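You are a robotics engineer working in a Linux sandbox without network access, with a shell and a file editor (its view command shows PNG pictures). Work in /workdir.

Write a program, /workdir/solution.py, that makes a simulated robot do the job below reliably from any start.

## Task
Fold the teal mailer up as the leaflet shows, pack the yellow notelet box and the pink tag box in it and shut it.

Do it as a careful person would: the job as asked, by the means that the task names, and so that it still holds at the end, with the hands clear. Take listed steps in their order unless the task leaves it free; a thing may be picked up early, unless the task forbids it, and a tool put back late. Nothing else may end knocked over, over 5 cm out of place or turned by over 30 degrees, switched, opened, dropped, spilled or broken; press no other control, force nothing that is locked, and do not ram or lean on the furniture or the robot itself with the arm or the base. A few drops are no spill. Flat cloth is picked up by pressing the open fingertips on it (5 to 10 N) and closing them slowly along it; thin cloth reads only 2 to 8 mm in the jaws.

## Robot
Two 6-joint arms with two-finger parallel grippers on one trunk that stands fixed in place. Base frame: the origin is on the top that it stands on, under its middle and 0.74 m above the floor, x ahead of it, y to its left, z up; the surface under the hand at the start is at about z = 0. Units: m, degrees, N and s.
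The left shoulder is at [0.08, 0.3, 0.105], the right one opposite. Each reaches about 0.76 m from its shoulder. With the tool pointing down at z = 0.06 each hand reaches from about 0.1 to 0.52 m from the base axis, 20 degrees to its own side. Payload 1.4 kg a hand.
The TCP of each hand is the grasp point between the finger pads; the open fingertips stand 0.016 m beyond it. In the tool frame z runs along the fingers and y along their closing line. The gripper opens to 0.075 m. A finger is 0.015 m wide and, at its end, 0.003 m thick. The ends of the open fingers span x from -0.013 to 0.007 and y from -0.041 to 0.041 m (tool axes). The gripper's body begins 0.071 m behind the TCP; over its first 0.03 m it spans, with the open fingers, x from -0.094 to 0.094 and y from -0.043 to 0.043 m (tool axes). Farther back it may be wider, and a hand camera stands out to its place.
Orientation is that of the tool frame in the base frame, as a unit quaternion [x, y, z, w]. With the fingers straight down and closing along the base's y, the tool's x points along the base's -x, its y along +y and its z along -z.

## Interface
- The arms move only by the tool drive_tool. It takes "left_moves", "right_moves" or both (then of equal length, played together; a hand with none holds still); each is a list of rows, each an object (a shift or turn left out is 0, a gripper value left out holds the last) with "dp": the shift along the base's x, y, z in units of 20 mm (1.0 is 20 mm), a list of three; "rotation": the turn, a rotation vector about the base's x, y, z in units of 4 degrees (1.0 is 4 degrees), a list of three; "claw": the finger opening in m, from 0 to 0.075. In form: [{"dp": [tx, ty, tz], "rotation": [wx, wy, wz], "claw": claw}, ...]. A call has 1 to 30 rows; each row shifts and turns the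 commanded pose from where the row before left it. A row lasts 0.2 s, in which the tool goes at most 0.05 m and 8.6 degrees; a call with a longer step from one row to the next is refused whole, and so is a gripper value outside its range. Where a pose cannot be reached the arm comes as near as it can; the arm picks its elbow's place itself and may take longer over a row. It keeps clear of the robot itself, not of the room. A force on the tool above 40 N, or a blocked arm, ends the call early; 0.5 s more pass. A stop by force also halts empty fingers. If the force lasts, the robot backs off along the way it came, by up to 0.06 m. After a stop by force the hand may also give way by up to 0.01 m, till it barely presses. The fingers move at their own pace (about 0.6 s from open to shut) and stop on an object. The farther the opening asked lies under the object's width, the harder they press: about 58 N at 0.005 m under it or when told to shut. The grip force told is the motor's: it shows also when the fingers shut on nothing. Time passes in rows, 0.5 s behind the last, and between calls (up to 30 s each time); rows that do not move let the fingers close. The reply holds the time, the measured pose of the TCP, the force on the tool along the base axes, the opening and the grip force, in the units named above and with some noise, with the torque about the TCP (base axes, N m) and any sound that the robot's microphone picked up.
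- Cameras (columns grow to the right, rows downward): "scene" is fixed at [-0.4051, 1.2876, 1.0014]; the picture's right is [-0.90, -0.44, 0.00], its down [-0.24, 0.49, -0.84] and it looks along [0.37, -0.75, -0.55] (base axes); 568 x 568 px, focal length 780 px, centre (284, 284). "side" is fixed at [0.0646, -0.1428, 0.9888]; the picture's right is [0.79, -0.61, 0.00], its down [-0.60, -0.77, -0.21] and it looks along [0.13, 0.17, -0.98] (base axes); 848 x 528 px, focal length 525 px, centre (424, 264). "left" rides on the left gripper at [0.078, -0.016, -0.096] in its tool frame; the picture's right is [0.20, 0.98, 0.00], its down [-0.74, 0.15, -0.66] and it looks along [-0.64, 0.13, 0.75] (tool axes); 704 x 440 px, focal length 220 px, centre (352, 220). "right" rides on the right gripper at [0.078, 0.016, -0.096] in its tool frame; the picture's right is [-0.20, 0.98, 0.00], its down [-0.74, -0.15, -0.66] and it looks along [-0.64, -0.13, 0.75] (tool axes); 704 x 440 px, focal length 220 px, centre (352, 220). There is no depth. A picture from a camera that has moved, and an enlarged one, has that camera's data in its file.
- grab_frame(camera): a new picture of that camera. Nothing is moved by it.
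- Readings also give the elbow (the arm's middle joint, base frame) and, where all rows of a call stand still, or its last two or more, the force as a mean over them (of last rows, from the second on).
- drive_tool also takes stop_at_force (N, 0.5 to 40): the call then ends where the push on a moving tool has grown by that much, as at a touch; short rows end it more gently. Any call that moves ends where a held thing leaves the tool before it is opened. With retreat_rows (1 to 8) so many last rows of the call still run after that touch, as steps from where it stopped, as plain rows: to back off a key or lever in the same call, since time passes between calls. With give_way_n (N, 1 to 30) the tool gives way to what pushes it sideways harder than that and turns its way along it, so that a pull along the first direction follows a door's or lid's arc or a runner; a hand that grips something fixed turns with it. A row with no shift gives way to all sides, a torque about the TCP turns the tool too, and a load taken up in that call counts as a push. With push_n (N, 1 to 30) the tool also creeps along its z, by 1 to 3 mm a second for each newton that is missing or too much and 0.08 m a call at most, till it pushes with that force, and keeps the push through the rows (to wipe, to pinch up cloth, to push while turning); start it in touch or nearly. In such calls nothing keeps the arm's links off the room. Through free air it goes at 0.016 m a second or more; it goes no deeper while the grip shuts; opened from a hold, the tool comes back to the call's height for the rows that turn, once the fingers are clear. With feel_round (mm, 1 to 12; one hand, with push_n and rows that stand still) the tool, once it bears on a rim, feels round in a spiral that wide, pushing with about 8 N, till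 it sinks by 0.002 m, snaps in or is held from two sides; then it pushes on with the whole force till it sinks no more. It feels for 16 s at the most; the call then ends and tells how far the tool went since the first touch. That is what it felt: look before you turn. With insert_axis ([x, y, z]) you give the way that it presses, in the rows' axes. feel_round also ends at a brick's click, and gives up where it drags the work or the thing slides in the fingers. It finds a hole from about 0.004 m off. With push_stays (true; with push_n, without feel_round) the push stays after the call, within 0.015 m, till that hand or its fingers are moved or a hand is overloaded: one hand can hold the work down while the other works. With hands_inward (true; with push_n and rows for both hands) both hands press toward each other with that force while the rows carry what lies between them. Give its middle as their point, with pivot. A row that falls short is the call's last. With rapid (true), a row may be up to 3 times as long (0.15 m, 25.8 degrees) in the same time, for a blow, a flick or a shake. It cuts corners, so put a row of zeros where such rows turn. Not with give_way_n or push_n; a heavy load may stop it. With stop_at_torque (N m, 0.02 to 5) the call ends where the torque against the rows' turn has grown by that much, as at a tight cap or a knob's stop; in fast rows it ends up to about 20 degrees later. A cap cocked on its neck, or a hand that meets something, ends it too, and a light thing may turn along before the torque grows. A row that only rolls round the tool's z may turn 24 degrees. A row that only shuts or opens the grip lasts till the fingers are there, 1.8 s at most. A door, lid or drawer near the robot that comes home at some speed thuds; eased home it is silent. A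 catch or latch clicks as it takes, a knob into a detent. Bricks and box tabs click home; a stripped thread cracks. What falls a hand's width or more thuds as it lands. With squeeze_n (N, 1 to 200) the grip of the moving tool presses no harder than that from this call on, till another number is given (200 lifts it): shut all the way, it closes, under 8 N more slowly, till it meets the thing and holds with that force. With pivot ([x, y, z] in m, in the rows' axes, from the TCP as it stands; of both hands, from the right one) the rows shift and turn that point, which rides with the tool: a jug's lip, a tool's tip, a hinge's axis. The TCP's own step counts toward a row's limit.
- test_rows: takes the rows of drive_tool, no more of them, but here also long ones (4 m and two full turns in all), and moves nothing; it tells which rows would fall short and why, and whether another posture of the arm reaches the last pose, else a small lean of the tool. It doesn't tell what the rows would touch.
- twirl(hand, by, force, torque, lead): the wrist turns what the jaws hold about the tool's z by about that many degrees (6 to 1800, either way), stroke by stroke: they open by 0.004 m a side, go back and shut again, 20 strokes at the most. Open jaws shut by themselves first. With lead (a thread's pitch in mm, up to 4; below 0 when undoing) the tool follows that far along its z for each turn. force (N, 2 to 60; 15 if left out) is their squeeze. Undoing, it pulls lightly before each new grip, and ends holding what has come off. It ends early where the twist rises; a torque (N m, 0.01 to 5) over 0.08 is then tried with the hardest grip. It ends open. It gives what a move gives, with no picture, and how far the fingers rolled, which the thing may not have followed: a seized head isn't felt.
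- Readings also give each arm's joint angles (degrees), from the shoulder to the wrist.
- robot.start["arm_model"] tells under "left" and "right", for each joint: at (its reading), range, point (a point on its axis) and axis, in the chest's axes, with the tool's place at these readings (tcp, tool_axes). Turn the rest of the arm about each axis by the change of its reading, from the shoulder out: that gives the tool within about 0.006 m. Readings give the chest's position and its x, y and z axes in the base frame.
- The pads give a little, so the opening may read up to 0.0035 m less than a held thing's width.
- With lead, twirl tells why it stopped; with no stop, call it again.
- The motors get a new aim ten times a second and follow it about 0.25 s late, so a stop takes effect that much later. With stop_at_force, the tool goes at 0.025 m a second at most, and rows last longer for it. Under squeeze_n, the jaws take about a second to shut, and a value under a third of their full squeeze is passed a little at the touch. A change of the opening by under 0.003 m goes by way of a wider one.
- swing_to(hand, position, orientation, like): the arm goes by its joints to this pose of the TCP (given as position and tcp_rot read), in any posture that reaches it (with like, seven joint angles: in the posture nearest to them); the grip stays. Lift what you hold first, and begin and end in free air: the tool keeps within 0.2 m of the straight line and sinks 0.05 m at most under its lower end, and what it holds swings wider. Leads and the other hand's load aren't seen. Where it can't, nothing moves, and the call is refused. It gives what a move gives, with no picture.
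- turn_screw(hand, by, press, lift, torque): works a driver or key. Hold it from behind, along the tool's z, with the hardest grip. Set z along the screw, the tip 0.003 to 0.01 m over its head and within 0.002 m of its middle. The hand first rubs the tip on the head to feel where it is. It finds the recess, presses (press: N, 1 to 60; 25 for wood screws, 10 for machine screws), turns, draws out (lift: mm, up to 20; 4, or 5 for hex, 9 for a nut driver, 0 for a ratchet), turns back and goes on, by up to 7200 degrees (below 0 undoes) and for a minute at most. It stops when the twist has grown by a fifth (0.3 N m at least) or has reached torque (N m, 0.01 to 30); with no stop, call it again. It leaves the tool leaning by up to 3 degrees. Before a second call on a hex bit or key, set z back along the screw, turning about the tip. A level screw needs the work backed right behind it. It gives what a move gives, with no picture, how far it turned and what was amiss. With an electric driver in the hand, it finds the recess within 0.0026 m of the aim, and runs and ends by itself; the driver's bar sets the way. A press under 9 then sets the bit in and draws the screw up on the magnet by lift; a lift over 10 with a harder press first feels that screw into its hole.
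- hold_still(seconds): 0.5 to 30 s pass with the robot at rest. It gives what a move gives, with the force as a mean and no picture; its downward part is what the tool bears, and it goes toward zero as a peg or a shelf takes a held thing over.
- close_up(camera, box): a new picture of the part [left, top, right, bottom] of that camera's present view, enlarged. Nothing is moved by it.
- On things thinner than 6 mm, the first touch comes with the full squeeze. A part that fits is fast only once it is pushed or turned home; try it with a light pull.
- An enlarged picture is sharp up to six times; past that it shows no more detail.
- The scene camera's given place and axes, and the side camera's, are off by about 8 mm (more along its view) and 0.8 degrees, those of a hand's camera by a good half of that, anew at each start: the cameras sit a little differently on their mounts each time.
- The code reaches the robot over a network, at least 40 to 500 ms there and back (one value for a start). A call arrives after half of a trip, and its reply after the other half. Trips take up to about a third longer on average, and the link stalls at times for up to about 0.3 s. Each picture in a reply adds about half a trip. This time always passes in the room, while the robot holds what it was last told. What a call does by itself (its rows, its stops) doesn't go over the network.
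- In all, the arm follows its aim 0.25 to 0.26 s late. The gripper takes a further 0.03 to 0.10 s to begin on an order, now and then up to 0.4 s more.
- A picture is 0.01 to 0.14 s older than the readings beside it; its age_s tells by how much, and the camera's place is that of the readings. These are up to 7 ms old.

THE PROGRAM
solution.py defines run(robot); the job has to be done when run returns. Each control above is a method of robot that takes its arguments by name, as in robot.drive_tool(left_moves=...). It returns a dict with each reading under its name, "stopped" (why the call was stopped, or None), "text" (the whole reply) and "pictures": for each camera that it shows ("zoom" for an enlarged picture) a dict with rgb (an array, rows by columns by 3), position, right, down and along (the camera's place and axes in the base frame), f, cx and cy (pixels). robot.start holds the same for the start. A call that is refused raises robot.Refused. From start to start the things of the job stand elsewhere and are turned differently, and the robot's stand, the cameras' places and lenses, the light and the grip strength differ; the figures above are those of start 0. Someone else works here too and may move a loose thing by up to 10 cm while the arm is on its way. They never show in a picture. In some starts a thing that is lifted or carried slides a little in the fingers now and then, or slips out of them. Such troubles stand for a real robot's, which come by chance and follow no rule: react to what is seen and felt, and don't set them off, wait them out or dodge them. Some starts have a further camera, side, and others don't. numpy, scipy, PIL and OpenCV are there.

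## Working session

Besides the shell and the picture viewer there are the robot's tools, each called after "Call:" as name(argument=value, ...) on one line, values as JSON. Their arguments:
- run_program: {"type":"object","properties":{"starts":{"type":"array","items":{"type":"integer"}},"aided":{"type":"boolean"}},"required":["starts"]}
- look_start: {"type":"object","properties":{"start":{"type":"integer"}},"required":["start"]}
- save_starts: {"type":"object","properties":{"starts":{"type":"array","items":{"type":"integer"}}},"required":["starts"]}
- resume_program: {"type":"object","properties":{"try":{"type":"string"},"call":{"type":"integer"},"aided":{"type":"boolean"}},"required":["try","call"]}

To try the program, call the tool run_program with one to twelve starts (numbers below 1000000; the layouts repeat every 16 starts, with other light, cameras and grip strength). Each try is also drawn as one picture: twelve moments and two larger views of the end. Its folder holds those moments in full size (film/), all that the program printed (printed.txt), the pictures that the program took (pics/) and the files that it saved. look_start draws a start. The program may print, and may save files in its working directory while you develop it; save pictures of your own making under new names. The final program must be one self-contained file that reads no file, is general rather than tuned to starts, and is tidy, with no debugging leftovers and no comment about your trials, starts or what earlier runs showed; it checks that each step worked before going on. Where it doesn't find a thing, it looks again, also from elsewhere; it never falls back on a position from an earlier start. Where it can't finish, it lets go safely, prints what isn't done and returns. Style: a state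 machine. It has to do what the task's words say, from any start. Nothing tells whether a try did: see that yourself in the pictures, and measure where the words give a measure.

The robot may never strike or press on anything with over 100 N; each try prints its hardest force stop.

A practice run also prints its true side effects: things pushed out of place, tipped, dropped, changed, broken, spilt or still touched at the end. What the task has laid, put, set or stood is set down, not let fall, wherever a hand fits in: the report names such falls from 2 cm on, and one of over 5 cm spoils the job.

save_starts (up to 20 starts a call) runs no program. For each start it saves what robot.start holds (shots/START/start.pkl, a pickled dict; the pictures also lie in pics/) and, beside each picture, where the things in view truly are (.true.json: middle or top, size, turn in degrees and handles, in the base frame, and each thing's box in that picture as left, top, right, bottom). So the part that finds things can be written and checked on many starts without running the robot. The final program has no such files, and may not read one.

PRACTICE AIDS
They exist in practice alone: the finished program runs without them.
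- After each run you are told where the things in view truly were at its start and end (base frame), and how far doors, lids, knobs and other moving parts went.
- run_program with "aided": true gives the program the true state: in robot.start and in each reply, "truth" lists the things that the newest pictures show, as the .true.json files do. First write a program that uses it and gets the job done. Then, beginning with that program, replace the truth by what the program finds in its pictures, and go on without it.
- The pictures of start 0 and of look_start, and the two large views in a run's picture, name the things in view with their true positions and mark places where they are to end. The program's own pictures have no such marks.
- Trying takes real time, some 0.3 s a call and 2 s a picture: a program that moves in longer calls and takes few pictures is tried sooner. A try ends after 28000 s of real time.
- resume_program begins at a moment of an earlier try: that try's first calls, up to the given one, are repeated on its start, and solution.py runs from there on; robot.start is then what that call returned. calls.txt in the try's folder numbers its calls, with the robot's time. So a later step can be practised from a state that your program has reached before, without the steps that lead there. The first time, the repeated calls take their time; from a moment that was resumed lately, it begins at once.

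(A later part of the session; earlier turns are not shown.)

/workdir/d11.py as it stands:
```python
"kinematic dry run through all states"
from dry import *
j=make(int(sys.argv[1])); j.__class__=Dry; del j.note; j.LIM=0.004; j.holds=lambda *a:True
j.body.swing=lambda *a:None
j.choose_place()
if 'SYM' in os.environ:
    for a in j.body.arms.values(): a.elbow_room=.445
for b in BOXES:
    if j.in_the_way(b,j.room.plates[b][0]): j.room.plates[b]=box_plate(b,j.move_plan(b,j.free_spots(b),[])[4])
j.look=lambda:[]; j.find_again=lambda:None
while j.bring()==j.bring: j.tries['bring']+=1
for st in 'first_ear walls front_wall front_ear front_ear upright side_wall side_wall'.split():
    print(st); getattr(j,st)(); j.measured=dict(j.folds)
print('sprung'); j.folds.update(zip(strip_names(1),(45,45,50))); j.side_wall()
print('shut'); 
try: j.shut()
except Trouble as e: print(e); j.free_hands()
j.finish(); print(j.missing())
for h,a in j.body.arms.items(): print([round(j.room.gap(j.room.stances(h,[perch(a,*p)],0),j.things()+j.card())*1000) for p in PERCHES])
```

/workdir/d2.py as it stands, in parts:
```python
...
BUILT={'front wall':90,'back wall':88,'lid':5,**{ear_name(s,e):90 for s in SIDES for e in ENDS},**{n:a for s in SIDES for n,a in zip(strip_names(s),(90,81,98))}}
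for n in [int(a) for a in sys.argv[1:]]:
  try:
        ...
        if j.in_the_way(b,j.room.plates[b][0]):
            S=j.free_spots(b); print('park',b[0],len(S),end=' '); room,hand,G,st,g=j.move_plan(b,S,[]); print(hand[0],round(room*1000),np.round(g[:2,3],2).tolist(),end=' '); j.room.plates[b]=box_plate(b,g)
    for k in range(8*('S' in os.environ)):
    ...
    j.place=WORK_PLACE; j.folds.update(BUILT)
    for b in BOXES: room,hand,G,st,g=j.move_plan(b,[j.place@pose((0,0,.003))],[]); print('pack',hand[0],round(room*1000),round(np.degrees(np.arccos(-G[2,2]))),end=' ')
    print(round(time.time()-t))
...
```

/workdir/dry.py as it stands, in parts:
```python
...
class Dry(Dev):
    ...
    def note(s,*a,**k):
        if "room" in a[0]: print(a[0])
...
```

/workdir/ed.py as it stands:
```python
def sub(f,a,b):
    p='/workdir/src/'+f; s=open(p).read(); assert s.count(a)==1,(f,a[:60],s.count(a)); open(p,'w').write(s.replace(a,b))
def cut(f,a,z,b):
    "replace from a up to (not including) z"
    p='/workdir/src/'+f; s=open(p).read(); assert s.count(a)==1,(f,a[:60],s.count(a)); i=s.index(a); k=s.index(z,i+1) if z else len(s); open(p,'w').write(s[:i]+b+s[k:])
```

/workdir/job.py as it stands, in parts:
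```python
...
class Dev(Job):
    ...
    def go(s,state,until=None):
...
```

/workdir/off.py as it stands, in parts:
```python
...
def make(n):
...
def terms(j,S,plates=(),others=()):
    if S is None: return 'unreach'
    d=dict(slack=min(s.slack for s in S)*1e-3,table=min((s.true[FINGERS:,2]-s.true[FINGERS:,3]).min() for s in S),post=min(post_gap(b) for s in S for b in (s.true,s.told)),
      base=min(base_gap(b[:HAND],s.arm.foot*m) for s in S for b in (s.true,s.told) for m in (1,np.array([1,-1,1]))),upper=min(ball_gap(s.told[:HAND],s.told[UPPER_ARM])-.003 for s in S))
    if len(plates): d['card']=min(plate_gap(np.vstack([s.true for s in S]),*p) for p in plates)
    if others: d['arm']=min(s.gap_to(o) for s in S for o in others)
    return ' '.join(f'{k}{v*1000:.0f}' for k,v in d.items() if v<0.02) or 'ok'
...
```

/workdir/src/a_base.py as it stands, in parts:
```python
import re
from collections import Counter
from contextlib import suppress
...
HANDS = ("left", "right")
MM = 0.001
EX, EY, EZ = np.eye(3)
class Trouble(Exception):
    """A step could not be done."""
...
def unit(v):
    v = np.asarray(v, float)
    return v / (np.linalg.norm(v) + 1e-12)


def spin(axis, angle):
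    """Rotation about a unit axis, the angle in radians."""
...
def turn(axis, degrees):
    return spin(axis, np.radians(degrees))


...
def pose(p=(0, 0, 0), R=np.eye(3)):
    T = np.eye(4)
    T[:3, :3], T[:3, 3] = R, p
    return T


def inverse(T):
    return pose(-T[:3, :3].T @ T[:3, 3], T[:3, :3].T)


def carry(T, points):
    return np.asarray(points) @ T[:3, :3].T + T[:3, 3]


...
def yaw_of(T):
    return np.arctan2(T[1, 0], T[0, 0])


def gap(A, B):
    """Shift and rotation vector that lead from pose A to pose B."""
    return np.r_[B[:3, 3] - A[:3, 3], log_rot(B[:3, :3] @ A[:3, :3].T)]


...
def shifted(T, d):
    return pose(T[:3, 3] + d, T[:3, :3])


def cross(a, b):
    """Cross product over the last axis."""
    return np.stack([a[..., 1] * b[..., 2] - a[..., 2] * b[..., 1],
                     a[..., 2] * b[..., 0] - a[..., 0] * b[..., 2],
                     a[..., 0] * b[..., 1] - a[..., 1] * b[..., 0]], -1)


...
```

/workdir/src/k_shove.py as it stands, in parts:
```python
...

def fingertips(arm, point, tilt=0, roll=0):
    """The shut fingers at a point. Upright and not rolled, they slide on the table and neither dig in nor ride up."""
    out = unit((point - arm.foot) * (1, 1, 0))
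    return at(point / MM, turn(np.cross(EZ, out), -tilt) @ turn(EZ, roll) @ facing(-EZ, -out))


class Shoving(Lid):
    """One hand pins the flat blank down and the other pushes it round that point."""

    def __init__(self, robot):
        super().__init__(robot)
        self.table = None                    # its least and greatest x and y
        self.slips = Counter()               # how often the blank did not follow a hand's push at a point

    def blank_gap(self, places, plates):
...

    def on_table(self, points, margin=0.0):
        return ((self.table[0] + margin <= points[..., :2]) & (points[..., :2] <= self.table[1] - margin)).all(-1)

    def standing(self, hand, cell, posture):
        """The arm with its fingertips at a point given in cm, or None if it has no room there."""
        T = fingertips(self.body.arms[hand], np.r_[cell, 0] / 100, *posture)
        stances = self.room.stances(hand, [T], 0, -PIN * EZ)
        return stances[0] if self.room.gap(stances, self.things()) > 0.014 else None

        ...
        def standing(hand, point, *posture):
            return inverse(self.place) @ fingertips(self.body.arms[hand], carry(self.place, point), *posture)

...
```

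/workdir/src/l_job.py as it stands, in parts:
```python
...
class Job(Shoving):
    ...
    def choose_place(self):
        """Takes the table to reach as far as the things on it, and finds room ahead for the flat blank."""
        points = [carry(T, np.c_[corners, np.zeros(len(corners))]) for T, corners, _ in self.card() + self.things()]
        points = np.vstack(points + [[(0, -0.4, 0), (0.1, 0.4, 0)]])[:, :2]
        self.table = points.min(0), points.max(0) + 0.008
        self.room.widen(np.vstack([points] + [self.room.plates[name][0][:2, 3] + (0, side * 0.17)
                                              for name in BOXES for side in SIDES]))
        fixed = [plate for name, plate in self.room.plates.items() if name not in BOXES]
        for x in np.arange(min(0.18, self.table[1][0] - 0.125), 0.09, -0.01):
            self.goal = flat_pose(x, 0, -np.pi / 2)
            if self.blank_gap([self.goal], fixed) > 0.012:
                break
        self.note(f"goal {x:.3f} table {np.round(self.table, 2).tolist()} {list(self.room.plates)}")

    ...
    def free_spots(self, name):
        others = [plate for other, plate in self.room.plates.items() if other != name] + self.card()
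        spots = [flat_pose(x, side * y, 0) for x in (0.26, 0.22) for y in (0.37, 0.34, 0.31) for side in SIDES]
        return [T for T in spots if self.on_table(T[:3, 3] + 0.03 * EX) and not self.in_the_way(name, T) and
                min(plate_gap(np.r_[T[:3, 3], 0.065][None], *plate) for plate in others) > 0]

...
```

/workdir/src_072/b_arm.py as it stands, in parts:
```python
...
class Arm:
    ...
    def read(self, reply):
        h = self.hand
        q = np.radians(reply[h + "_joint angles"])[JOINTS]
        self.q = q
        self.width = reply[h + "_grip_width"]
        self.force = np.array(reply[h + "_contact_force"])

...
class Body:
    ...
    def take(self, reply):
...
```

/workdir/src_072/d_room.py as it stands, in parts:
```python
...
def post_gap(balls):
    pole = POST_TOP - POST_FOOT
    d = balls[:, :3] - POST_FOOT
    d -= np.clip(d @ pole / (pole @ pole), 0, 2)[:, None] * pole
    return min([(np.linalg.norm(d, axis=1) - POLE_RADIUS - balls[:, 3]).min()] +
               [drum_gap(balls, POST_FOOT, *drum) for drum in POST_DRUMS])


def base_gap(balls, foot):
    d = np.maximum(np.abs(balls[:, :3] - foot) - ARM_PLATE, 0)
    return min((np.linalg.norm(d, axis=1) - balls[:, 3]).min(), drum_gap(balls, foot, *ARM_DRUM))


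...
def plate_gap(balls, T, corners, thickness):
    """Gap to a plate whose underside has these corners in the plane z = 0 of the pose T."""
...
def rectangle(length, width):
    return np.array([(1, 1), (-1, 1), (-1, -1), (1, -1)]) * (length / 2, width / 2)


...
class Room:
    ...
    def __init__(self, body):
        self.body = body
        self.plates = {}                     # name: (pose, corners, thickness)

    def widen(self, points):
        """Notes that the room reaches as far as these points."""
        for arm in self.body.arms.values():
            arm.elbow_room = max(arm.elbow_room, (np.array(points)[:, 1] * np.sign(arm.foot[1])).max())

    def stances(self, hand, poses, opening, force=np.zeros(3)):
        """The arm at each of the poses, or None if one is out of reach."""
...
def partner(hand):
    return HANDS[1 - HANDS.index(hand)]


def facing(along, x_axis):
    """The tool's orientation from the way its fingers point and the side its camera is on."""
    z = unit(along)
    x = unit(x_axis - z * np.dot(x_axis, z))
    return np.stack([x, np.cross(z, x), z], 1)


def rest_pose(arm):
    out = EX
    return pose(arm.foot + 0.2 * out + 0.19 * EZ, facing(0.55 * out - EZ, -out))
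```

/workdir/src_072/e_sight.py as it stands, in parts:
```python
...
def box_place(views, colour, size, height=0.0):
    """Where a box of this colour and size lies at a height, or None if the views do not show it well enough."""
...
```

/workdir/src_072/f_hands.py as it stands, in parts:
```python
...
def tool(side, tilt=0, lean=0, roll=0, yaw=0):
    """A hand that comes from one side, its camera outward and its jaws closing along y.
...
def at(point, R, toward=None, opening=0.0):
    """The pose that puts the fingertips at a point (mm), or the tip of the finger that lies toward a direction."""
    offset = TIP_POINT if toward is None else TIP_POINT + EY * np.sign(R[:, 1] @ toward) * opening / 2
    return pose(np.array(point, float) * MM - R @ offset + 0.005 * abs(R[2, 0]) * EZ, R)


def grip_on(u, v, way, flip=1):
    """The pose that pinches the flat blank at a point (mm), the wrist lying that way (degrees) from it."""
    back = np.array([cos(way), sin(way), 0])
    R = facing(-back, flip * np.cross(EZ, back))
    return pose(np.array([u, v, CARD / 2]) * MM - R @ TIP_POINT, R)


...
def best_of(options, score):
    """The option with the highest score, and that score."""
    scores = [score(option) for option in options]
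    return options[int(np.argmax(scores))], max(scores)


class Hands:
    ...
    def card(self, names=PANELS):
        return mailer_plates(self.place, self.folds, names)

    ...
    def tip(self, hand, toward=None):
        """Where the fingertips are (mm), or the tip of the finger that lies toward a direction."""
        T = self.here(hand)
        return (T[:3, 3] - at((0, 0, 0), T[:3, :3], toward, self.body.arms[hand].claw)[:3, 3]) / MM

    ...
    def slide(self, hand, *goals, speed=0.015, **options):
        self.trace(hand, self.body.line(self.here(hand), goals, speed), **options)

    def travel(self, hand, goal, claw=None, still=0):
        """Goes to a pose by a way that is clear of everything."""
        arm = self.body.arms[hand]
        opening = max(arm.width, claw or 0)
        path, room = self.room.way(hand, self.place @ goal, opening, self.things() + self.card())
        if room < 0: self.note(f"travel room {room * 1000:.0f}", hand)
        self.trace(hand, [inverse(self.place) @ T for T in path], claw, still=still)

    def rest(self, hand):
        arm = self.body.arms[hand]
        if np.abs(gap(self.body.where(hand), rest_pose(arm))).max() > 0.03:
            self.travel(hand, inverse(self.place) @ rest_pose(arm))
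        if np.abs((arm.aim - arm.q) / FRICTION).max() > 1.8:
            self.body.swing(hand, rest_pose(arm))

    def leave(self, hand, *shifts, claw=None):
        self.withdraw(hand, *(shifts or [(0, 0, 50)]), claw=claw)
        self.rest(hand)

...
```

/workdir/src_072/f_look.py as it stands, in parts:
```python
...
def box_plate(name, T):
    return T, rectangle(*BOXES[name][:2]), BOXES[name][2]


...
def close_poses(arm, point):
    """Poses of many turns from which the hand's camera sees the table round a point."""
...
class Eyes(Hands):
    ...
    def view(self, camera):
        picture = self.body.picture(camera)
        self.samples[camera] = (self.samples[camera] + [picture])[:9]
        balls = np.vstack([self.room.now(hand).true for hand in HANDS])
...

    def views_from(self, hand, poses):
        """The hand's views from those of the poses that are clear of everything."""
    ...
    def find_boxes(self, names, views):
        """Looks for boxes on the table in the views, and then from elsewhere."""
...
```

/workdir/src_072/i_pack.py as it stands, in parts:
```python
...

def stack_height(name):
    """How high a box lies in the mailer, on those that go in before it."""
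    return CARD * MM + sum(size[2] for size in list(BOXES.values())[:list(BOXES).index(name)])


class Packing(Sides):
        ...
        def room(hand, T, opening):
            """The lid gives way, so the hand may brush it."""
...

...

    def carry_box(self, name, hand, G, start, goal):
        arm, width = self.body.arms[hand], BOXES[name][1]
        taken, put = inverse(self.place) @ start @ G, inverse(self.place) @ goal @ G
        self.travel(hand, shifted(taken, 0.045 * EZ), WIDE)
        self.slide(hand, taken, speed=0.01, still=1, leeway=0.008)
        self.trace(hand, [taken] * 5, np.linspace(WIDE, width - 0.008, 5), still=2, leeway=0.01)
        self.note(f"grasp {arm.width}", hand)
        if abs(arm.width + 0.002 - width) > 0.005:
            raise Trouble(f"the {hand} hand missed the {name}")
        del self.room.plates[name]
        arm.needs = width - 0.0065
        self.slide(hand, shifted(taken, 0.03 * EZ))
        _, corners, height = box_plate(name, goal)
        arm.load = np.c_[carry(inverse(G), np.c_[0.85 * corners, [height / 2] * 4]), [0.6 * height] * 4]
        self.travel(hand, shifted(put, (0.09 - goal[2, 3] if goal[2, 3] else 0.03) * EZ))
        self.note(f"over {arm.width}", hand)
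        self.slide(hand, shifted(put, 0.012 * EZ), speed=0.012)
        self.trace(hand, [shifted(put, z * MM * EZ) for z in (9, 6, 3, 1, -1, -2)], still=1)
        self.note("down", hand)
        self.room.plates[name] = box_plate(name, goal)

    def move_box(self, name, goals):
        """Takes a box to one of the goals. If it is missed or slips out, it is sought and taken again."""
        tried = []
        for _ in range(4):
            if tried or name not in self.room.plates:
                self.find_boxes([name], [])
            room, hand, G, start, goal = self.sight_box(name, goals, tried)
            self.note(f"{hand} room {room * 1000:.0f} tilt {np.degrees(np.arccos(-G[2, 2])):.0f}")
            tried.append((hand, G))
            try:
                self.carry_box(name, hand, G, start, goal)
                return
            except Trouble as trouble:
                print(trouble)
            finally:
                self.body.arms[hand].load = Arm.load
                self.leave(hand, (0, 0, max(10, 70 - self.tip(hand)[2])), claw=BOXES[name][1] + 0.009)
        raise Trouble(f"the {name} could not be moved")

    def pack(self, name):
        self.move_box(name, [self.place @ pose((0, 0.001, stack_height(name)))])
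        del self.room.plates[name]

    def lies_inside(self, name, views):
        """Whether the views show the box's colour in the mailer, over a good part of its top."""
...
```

```bash
cd /workdir && cat > t7.py <<'E'
from off import *
for n,b in ((5,'pink tag box'),(14,'yellow notelet box')):
  j=make(n); j.choose_place(); lies=j.room.plates[b][0]; print(n,b); out=[]
  for a in j.body.arms.values(): a.elbow_room+=0.03
  for along in (0,.15,-.15,.25,-.25,.33,-.33):
   for tilt in (0,5,10,14,18,25,33,-6,-12,-20):
    for lean in (0,6,-6):
     for h in HANDS:
      for f in (0,180):
       T=lies@pose(R=turn(EZ,f))@at((along*BOXES[b][0]/MM,0,4),tool(1,tilt,lean)); S=j.room.stances(h,[T,shifted(T,.03*EZ),shifted(T,.075*EZ)],BOXES[b][1]+.019)
       if S: out.append((j.room.gap(S[:2]),along,tilt,lean,h,f,[terms(j,[s]) for s in S]))
  for L in (0,1):
   for o in sorted([o for o in out if bool(o[3])==L],key=lambda o:-o[0])[:6]: print(' ',round(o[0]*1000),*o[1:])
E
python t7.py
```

```text
5 pink tag box
  2 -0.25 5 0 left 0 ['upper2', 'upper9', 'ok']
  1 -0.33 5 0 left 0 ['upper8', 'upper14', 'ok']
  1 -0.33 10 0 left 0 ['upper1', 'upper5', 'ok']
  0 -0.15 0 0 left 0 ['upper3', 'upper13', 'slack18']
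  -3 -0.33 14 0 left 0 ['upper-3', 'upper-2', 'upper17']
  -4 -0.15 5 0 left 0 ['upper-4', 'upper3', 'upper16']
  11 -0.33 5 -6 left 0 ['upper13', 'upper19', 'ok']
  9 -0.15 0 -6 left 0 ['upper10', 'upper18', 'slack17']
  8 -0.25 5 -6 left 0 ['upper8', 'upper14', 'slack20']
  7 -0.33 10 -6 left 0 ['upper7', 'upper10', 'ok']
  3 0 -6 -6 left 0 ['base16 upper11', 'base15 upper16', 'slack13']
  3 0.15 -6 -6 left 0 ['base3 upper3', 'base3 upper9', 'slack12 upper19']
14 yellow notelet box
  5 -0.15 18 0 right 180 ['post5 base17 upper13', 'post9 upper12', 'post6']
  5 0 14 0 right 180 ['post6 upper5', 'post11 upper6', 'post15']
  4 -0.25 25 0 right 180 ['post13 base4 upper18', 'post10 upper12', 'post9']
  4 -0.15 25 0 right 180 ['base4 upper10', 'upper4', 'post19 upper15']
  3 -0.33 25 0 right 180 ['post5 base4', 'post3 upper18', 'post1']
  1 0 18 0 right 180 ['post18 base17 upper2', 'upper1', 'upper19']
  6 -0.15 18 -6 right 180 ['post7 base17 upper8', 'post6 upper8', 'post8']
  6 -0.25 25 6 right 180 ['post11 base6', 'post14 upper16', 'post10']
  6 -0.15 25 6 right 180 ['base6 upper15', 'upper8', 'upper18']
  6 0 18 6 right 180 ['post13 base18 upper8', 'post15 upper6', 'post20']
  4 -0.25 25 -6 right 180 ['post10 base4 upper14', 'post9 upper8', 'post11 upper19']
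  3 -0.33 25 6 right 180 ['post3 base6', 'post6', 'post3']
```

```bash
cd /workdir && python - <<'E'
from ed import *
# fingertips() and the table move down to the hands
cut('k_shove.py','def fingertips(','class Shoving','')
cut('k_shove.py','    def on_table(','    def standing(self, hand, cell','')
sub('k_shove.py',"        self.table = None                    # its least and greatest x and y\n",'')
sub('f_hands.py','def grip_on(','''def fingertips(arm, point, tilt=0, roll=0):
    """The shut fingers at a point (m) in the base frame, their wrist tilted toward the arm's base.

    Upright and not rolled, they slide on the table and neither dig in nor ride up.
    """
    out = unit((point - arm.foot) * (1, 1, 0))
    return at(point / MM, turn(np.cross(EZ, out), -tilt) @ turn(EZ, roll) @ facing(-EZ, -out))


def grip_on(''')
sub('d_room.py','''        self.plates = {}                     # name: (pose, corners, thickness)
''','''        self.plates = {}                     # name: (pose, corners, thickness)
        self.table = None                    # the least and the greatest x and y that it is known to reach

    def on_table(self, points, margin=0.0):
        return ((self.table[0] + margin <= points[..., :2]) & (points[..., :2] <= self.table[1] - margin)).all(-1)
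''')
for f in ('k_shove.py','l_job.py'):
    p='/workdir/src/'+f; s=open(p).read(); s=s.replace('self.on_table','self.room.on_table').replace('self.table','self.room.table'); open(p,'w').write(s)
s=open('d2.py').read().replace('j.table','j.room.table'); open('d2.py','w').write(s)

cut('i_pack.py','def stack_height','    def carry_box','''# Kinds of grasps, the plainest first: how far along the box as a share of its length, the tilts and the leans.
GRASPS = (([0], (10, 0, 18, 25, 33, -12), [0]),
          ((0.25, -0.25), (10, 0, 18, 25, 33, -12), [0]),
          ((0, 0.15, -0.15, 0.33, -0.33), (5, 14, 22, -6, 45, 58), (0, 8, -8)))
Carry = namedtuple("Carry", "room hand grasp start goal")


def stack_height(name):
    """How high a box lies in the mailer, on those that go in before it."""
    return CARD * MM + sum(size[2] for size in list(BOXES.values())[:list(BOXES).index(name)])


def pushed(T, size, point, shift):
    """Where a box gets to when one of its points is pushed by a shift."""
    for step in [shift / 5] * 5:
        lever = T[:3, :3] @ point
        angle = np.cross(lever, step)[2] / (0.07 * size[:2] @ size[:2] + lever @ lever)
        T = pose(T[:3, 3] + step - angle * np.cross(EZ, lever), spin(EZ, angle) @ T[:3, :3])
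    return T


class Packing(Sides):
    """Picks the boxes up across their width and sets them down."""

    def move_plan(self, name, lies, goals, tried=(), rather=None, kinds=GRASPS):
        """The roomiest way to carry a box from where it lies to one of the goals, or None."""
        flips = np.eye(4), pose(R=turn(EZ, 180))
        plates = [plate for other, plate in self.room.plates.items() if other not in BOXES]
        resting = {hand: self.room.stances(hand, [rest_pose(arm)], 0) for hand, arm in self.body.arms.items()}

        def room(hand, T, opening):
            """The lid gives way, so the hand may brush it."""
            stances = self.room.stances(hand, [T, shifted(T, 0.075 * EZ)], opening)
            return min(ROOMY, self.room.gap(stances, plates, resting[partner(hand)]),
                       self.room.gap(stances, self.card(names=TALL)) + 0.02)

        plans = [(-1, None)]
        for shares, tilts, leans in kinds:
            starts = [lies @ flip @ pose(abs(lean) / 4 * MM * EZ, turn(EX, lean)) for lean in leans for flip in flips]
            for hand, share, tilt in product(HANDS, shares, tilts):
                G = at((share * BOXES[name][0] / MM, 0, 4), tool(1, tilt))
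                start, first = best_of(starts, lambda T: room(hand, T @ G, WIDE) - T[2, 3] + lies[2, 3])
                if first > 0 and goals:
                    goal, second = best_of([goal @ flip for goal in goals for flip in flips],
                                           lambda T: room(hand, T @ G, BOXES[name][1] + 0.008))
                    worth = (min(first, second) + 0.3 * (first + second) + 0.005 * (hand == rather) - 0.012 * abs(share) -
                             0.008 * sum(hand == other.hand and np.allclose(G, other.grasp) for other in tried))
                    plans += [(worth, Carry(min(first, second), hand, G, start, goal))] * int(second > 0)
            if any(plan.room > 0.009 for _, plan in plans[1:]):
                break
        return max(plans, key=lambda plan: plan[0])[1]

    def nudge_plan(self, name, goals):
        """The push after which a box is easiest to take, or else nearest: the hand, its poses and the box's place."""
        lies, size = self.room.plates[name][0], BOXES[name]
        others = [plate for other, plate in self.room.plates.items() if other != name] + self.card()
        plans = [(-1, None)]
        for k, share in product(range(4), (0, 0.35, -0.35)):
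            out = turn(EZ, 90 * k) @ EX
            point = (size[k % 2] / 2 + 0.004) * out + share * size[1 - k % 2] * np.cross(EZ, out)
            shift = -0.05 * lies[:3, :3] @ out
            end = pushed(lies, size, point, shift)
            corners = np.c_[carry(end, np.c_[rectangle(*size[:2]), [0] * 4]), [0] * 4]
            if not self.room.on_table(end[:3, 3]) or min(
                    [plate_gap(corners, *plate) for plate in others] + [post_gap(corners)] +
                    [base_gap(corners, arm.foot) for arm in self.body.arms.values()]) < 0.004:
                continue
            tips = carry(lies, point) + np.outer((-0.45, 0, 0.5, 1), shift) + 0.006 * EZ
            tips = np.vstack([tips[0] + 0.03 * EZ, tips])

            def room(option):
                stances = self.room.stances(*option, 0)
                return min(ROOMY, self.room.gap(stances, others),
                           self.room.gap(stances and stances[:2], [self.room.plates[name]]))

            (hand, poses), free = best_of([(hand, [fingertips(arm, tip, tilt, roll) for tip in tips])
                                           for hand, arm in self.body.arms.items() for tilt in (0, 15, -12, 35, 60)
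                                           for roll in (0, 90, -90)], room)
            if free > 0.004:
                after = self.move_plan(name, end, goals, kinds=GRASPS[:2])
                away = np.linalg.norm(end[:3, 3] - rest_pose(self.body.arms[hand])[:3, 3])
                plans.append(((after.room if after else 0) + 0.3 * free - 0.1 * away, (hand, poses, end)))
        return max(plans, key=lambda plan: plan[0])[1]

    def nudge(self, name, goals):
        """Pushes a box that lies awkwardly, if a hand can. Tells whether it did."""
        plan = self.nudge_plan(name, goals)
        if plan:
            hand, (above, *poses) = plan[0], [inverse(self.place) @ T for T in plan[1]]
            self.note(f"room to nudge {hand} to {np.round(plan[2][:2, 3], 3).tolist()}")
            self.rest(partner(hand))
            self.travel(hand, above, 0.0, still=1)
            self.slide(hand, *poses, speed=0.007, leeway=0.06)
            self.room.plates[name] = box_plate(name, plan[2])
            self.leave(hand, unit(poses[0][:3, 3] - poses[-1][:3, 3]) * 8, 40 * EZ)
        return bool(plan)

    def sight_box(self, name, goals, tried):
        """Brings a hand over a box and sees that it still lies there. Returns the plan for moving it, or None."""
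        plan = self.move_plan(name, self.room.plates[name][0], goals, tried)
        for attempt in range(4):
            if not plan:
                return None
            before, hand = plan, plan.hand
            self.rest(partner(hand))
            self.travel(hand, inverse(self.place) @ shifted(plan.start @ plan.grasp, 0.075 * EZ), WIDE, still=1)
            lies = box_place([self.view(hand)], name.split()[0], BOXES[name])
            if lies is None:
                poses = close_poses(self.body.arms[hand], plan.start[:3, 3])
                self.find_boxes([name], self.views_from(hand, poses[::3]))
            else:
                self.room.plates[name] = box_plate(name, lies)
            plan = self.move_plan(name, self.room.plates[name][0], goals, tried, hand)
            if plan and plan.hand == hand and (lies is not None or attempt):
                self.note(f"box seen {lies is not None} off {np.round(gap(before.start, plan.start)[[0, 1, 5]] * [1000, 1000, 57])}")
                if np.abs(gap(before.start, plan.start) / np.repeat((0.025, 0.5), 3)).max() < 1:
                    return plan
        raise Trouble(f"the {name} does not stay in sight")

''')
cut('i_pack.py','    def move_box','    def pack(','''    def move_box(self, name, goals):
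        """Takes a box to one of the goals. If it is missed or slips out, it is sought and taken again."""
        tried = []
        for attempt in range(8):
            if attempt or name not in self.room.plates:
                self.find_boxes([name], [])
            plan = self.sight_box(name, goals, tried)
            if (not plan or plan.room < 0.004 + 0.003 * len(tried)) and attempt < 6 and self.nudge(name, goals):
                continue
            if not plan:
                raise Trouble(f"the {name} is out of reach")
            self.note(f"{plan.hand} room {plan.room * 1000:.0f} tilt {np.degrees(np.arccos(-plan.grasp[2, 2])):.0f} lean {plan.start[2, 3] > 0}")
            tried.append(plan)
            try:
                self.carry_box(name, *plan[1:])
                return
            except Trouble as trouble:
                print(trouble)
            finally:
                self.body.arms[plan.hand].load = Arm.load
                self.leave(plan.hand, (0, 0, max(10, 70 - self.tip(plan.hand)[2])), claw=BOXES[name][1] + 0.009)
        raise Trouble(f"the {name} could not be moved")

''')
sub('a_base.py','import Counter','import Counter, namedtuple')
s=open('d2.py').read()
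s=s.replace("room,hand,G,st,g=j.move_plan(b,S,[]); print(hand[0],round(room*1000),np.round(g[:2,3],2).tolist(),end=' '); j.room.plates[b]=box_plate(b,g)","j.room.plates[b]=box_plate(b,take(j,b,S))")
s=s.replace("for b in BOXES: room,hand,G,st,g=j.move_plan(b,[j.place@pose((0,0,.003))],[]); print('pack',hand[0],round(room*1000),round(np.degrees(np.arccos(-G[2,2]))),end=' ')","for b in BOXES: print('pack',end=' '); take(j,b,[j.place@pose((0,0,.003))]); del j.room.plates[b]")
s=s.replace("for n in [int","""def take(j,b,S):
    for k in range(6):
        p=j.move_plan(b,j.room.plates[b][0],S)
        if not p or p.room<float(os.environ.get('R',.004)):
            q=j.nudge_plan(b,S)
            if q: print('nudge',q[0][0],np.round(q[2][:2,3]*1000).astype(int),round(np.degrees(yaw_of(q[2]))),end=' '); j.room.plates[b]=box_plate(b,q[2]); continue
        if not p: raise Trouble('out of reach')
        print(p.hand[0],round(p.room*1000),'t%d'%round(np.degrees(np.arccos(-p.grasp[2,2]))),'L'*int(p.start[2,3]>0),np.round(p.goal[:2,3],2).tolist(),end=' '); return p.goal
    raise Trouble('no')
for n in [int""")
open('d2.py','w').write(s)
s=open('d11.py').read().replace("j.move_plan(b,j.free_spots(b),[])[4]","j.move_plan(b,j.room.plates[b][0],j.free_spots(b)).goal"); open('d11.py','w').write(s)
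E
(python d2.py 5 14 10 > /tmp/o1 2>&1 &  R=0.011 python d2.py 5 14 7 > /tmp/o2 2>&1; wait); cat /tmp/o1 /tmp/o2
```

```text
5 x 0.18 table 0.38 2 park y 6 r 10 t10  [0.26, -0.37] pack r 14 t0  [0.25, 0.0] pack nudge l [191 409] -110 l 10 t0  [0.25, 0.0] 5
14 x 0.18 table 0.37 2 park y 6 r 10 t22  [0.26, -0.37] pack r 14 t0  [0.25, 0.0] pack l 10 t0  [0.25, 0.0] 3
10 x 0.1 table 0.83 4 park y 6 l 15 t12  [0.26, 0.31] pack l 14 t0  [0.25, 0.0] pack nudge r [ 808 -148] -55 out of reach
5 x 0.18 table 0.38 2 park y 6 nudge r [  99 -105] -163 r 20 t10  [0.26, -0.37] pack r 14 t0  [0.25, 0.0] pack nudge l [191 409] -110 nudge l [207 389] -155 l 18 t0  [0.25, 0.0] 22
14 x 0.18 table 0.37 2 park y 6 nudge r [  63 -120] 91 nudge r [  86 -106] 128 r 20 t10  [0.26, -0.37] pack r 14 t0  [0.25, 0.0] pack nudge l [106 465] 139 l 19 t0  [0.25, 0.0] 15
7 x 0.18 table 0.39 2 park p 7 r 13 t12  [0.26, -0.37] pack r 14 t0  [0.25, 0.0] pack r 14 t0  [0.25, 0.0] 2
```

View /workdir/shots/10/pics/000_scene.png

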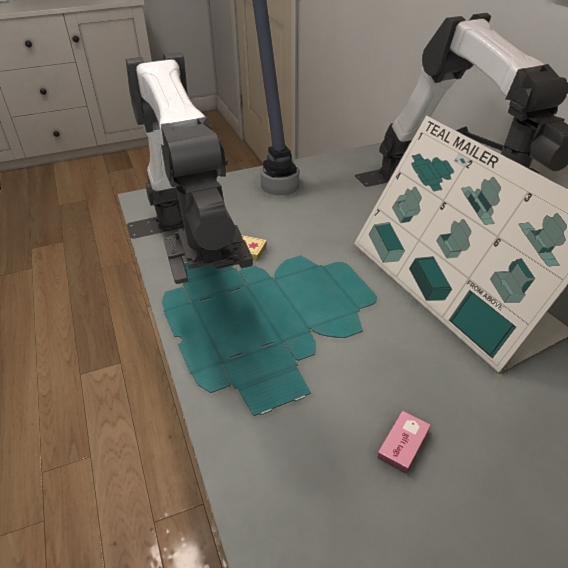

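```bash
cd /workdir && cat > solution.py <<'E'
import sys; sys.path.insert(0,'/workdir')
from job import *
def run(robot): Dev(robot).go('survey','settle')
E
python d11.py 13 | head -12
```

```text
room for 3 shoves, leaving 0.08
room right pin [ 60. -90.] tip [-165.   58.] by 40 (20, 0)
room for 2 shoves, leaving 0.07
room right pin [-60.  90.] tip [-165.   58.] by 55 (35, -90)
   UNREACH withdraw/free_hands/bring right 8
Traceback (most recent call last):
  File "/workdir/src/l_job.py", line 46, in free_hands
    self.withdraw(hand, -45 * self.here(hand)[:3, 2], (0, 0, 25), claw=arm.width + 0.02)
    ~~~~~~~~~~~~~^^^^^^^^^^^^^^^^^^^^^^^^^^^^^^^^^^^^^^^^^^^^^^^^^^^^^^^^^^^^^^^^^^^^^^^
  File "/workdir/src/f_hands.py", line 131, in withdraw
    self.trace(hand, [T] * (2 if claw is None else 4) + self.body.line(T, goals, 0.015), claw, leeway=0.03)
    ~~~~~~~~~~^^^^^^^^^^^^^^^^^^^^^^^^^^^^^^^^^^^^^^^^^^^^^^^^^^^^^^^^^^^^^^^^^^^^^^^^^^^^^^^^^^^^^^^^^^^^^
  File "/workdir/src/f_hands.py", line 94, in trace
    self.run({hand: poses}, None if claw is None else {hand: claw}, None if push is None else {hand: push},
    ~~~~~~~~^^^^^^^^^^^^^^^^^^^^^^^^^^^^^^^^^^^^^^^^^^^^^^^^^^^^^^^^^^^^^^^^^^^^^^^^^^^^^^^^^^^^^^^^^^^^^^^
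             **options)
             ^^^^^^^^^^
  File "/workdir/dry.py", line 13, in run
    if miss>1e-3: print('   UNREACH',who,h,k); raise Trouble('reach')
                                               ^^^^^^^^^^^^^^^^^^^^^^
lab.Trouble: reach

During handling of the above exception, another exception occurred:

Traceback (most recent call last):
  File "/workdir/d11.py", line 11, in <module>
    while j.bring()==j.bring: j.tries['bring']+=1
          ~~~~~~~^^
  File "/workdir/src/l_job.py", line 119, in bring
    self.free_hands()
    ~~~~~~~~~~~~~~~^^
  File "/workdir/src/l_job.py", line 48, in free_hands
    except (Trouble, self.robot.Refused):
                     ^^^^^^^^^^^^^^^^^^
AttributeError: 'Fake' object has no attribute 'Refused'
```

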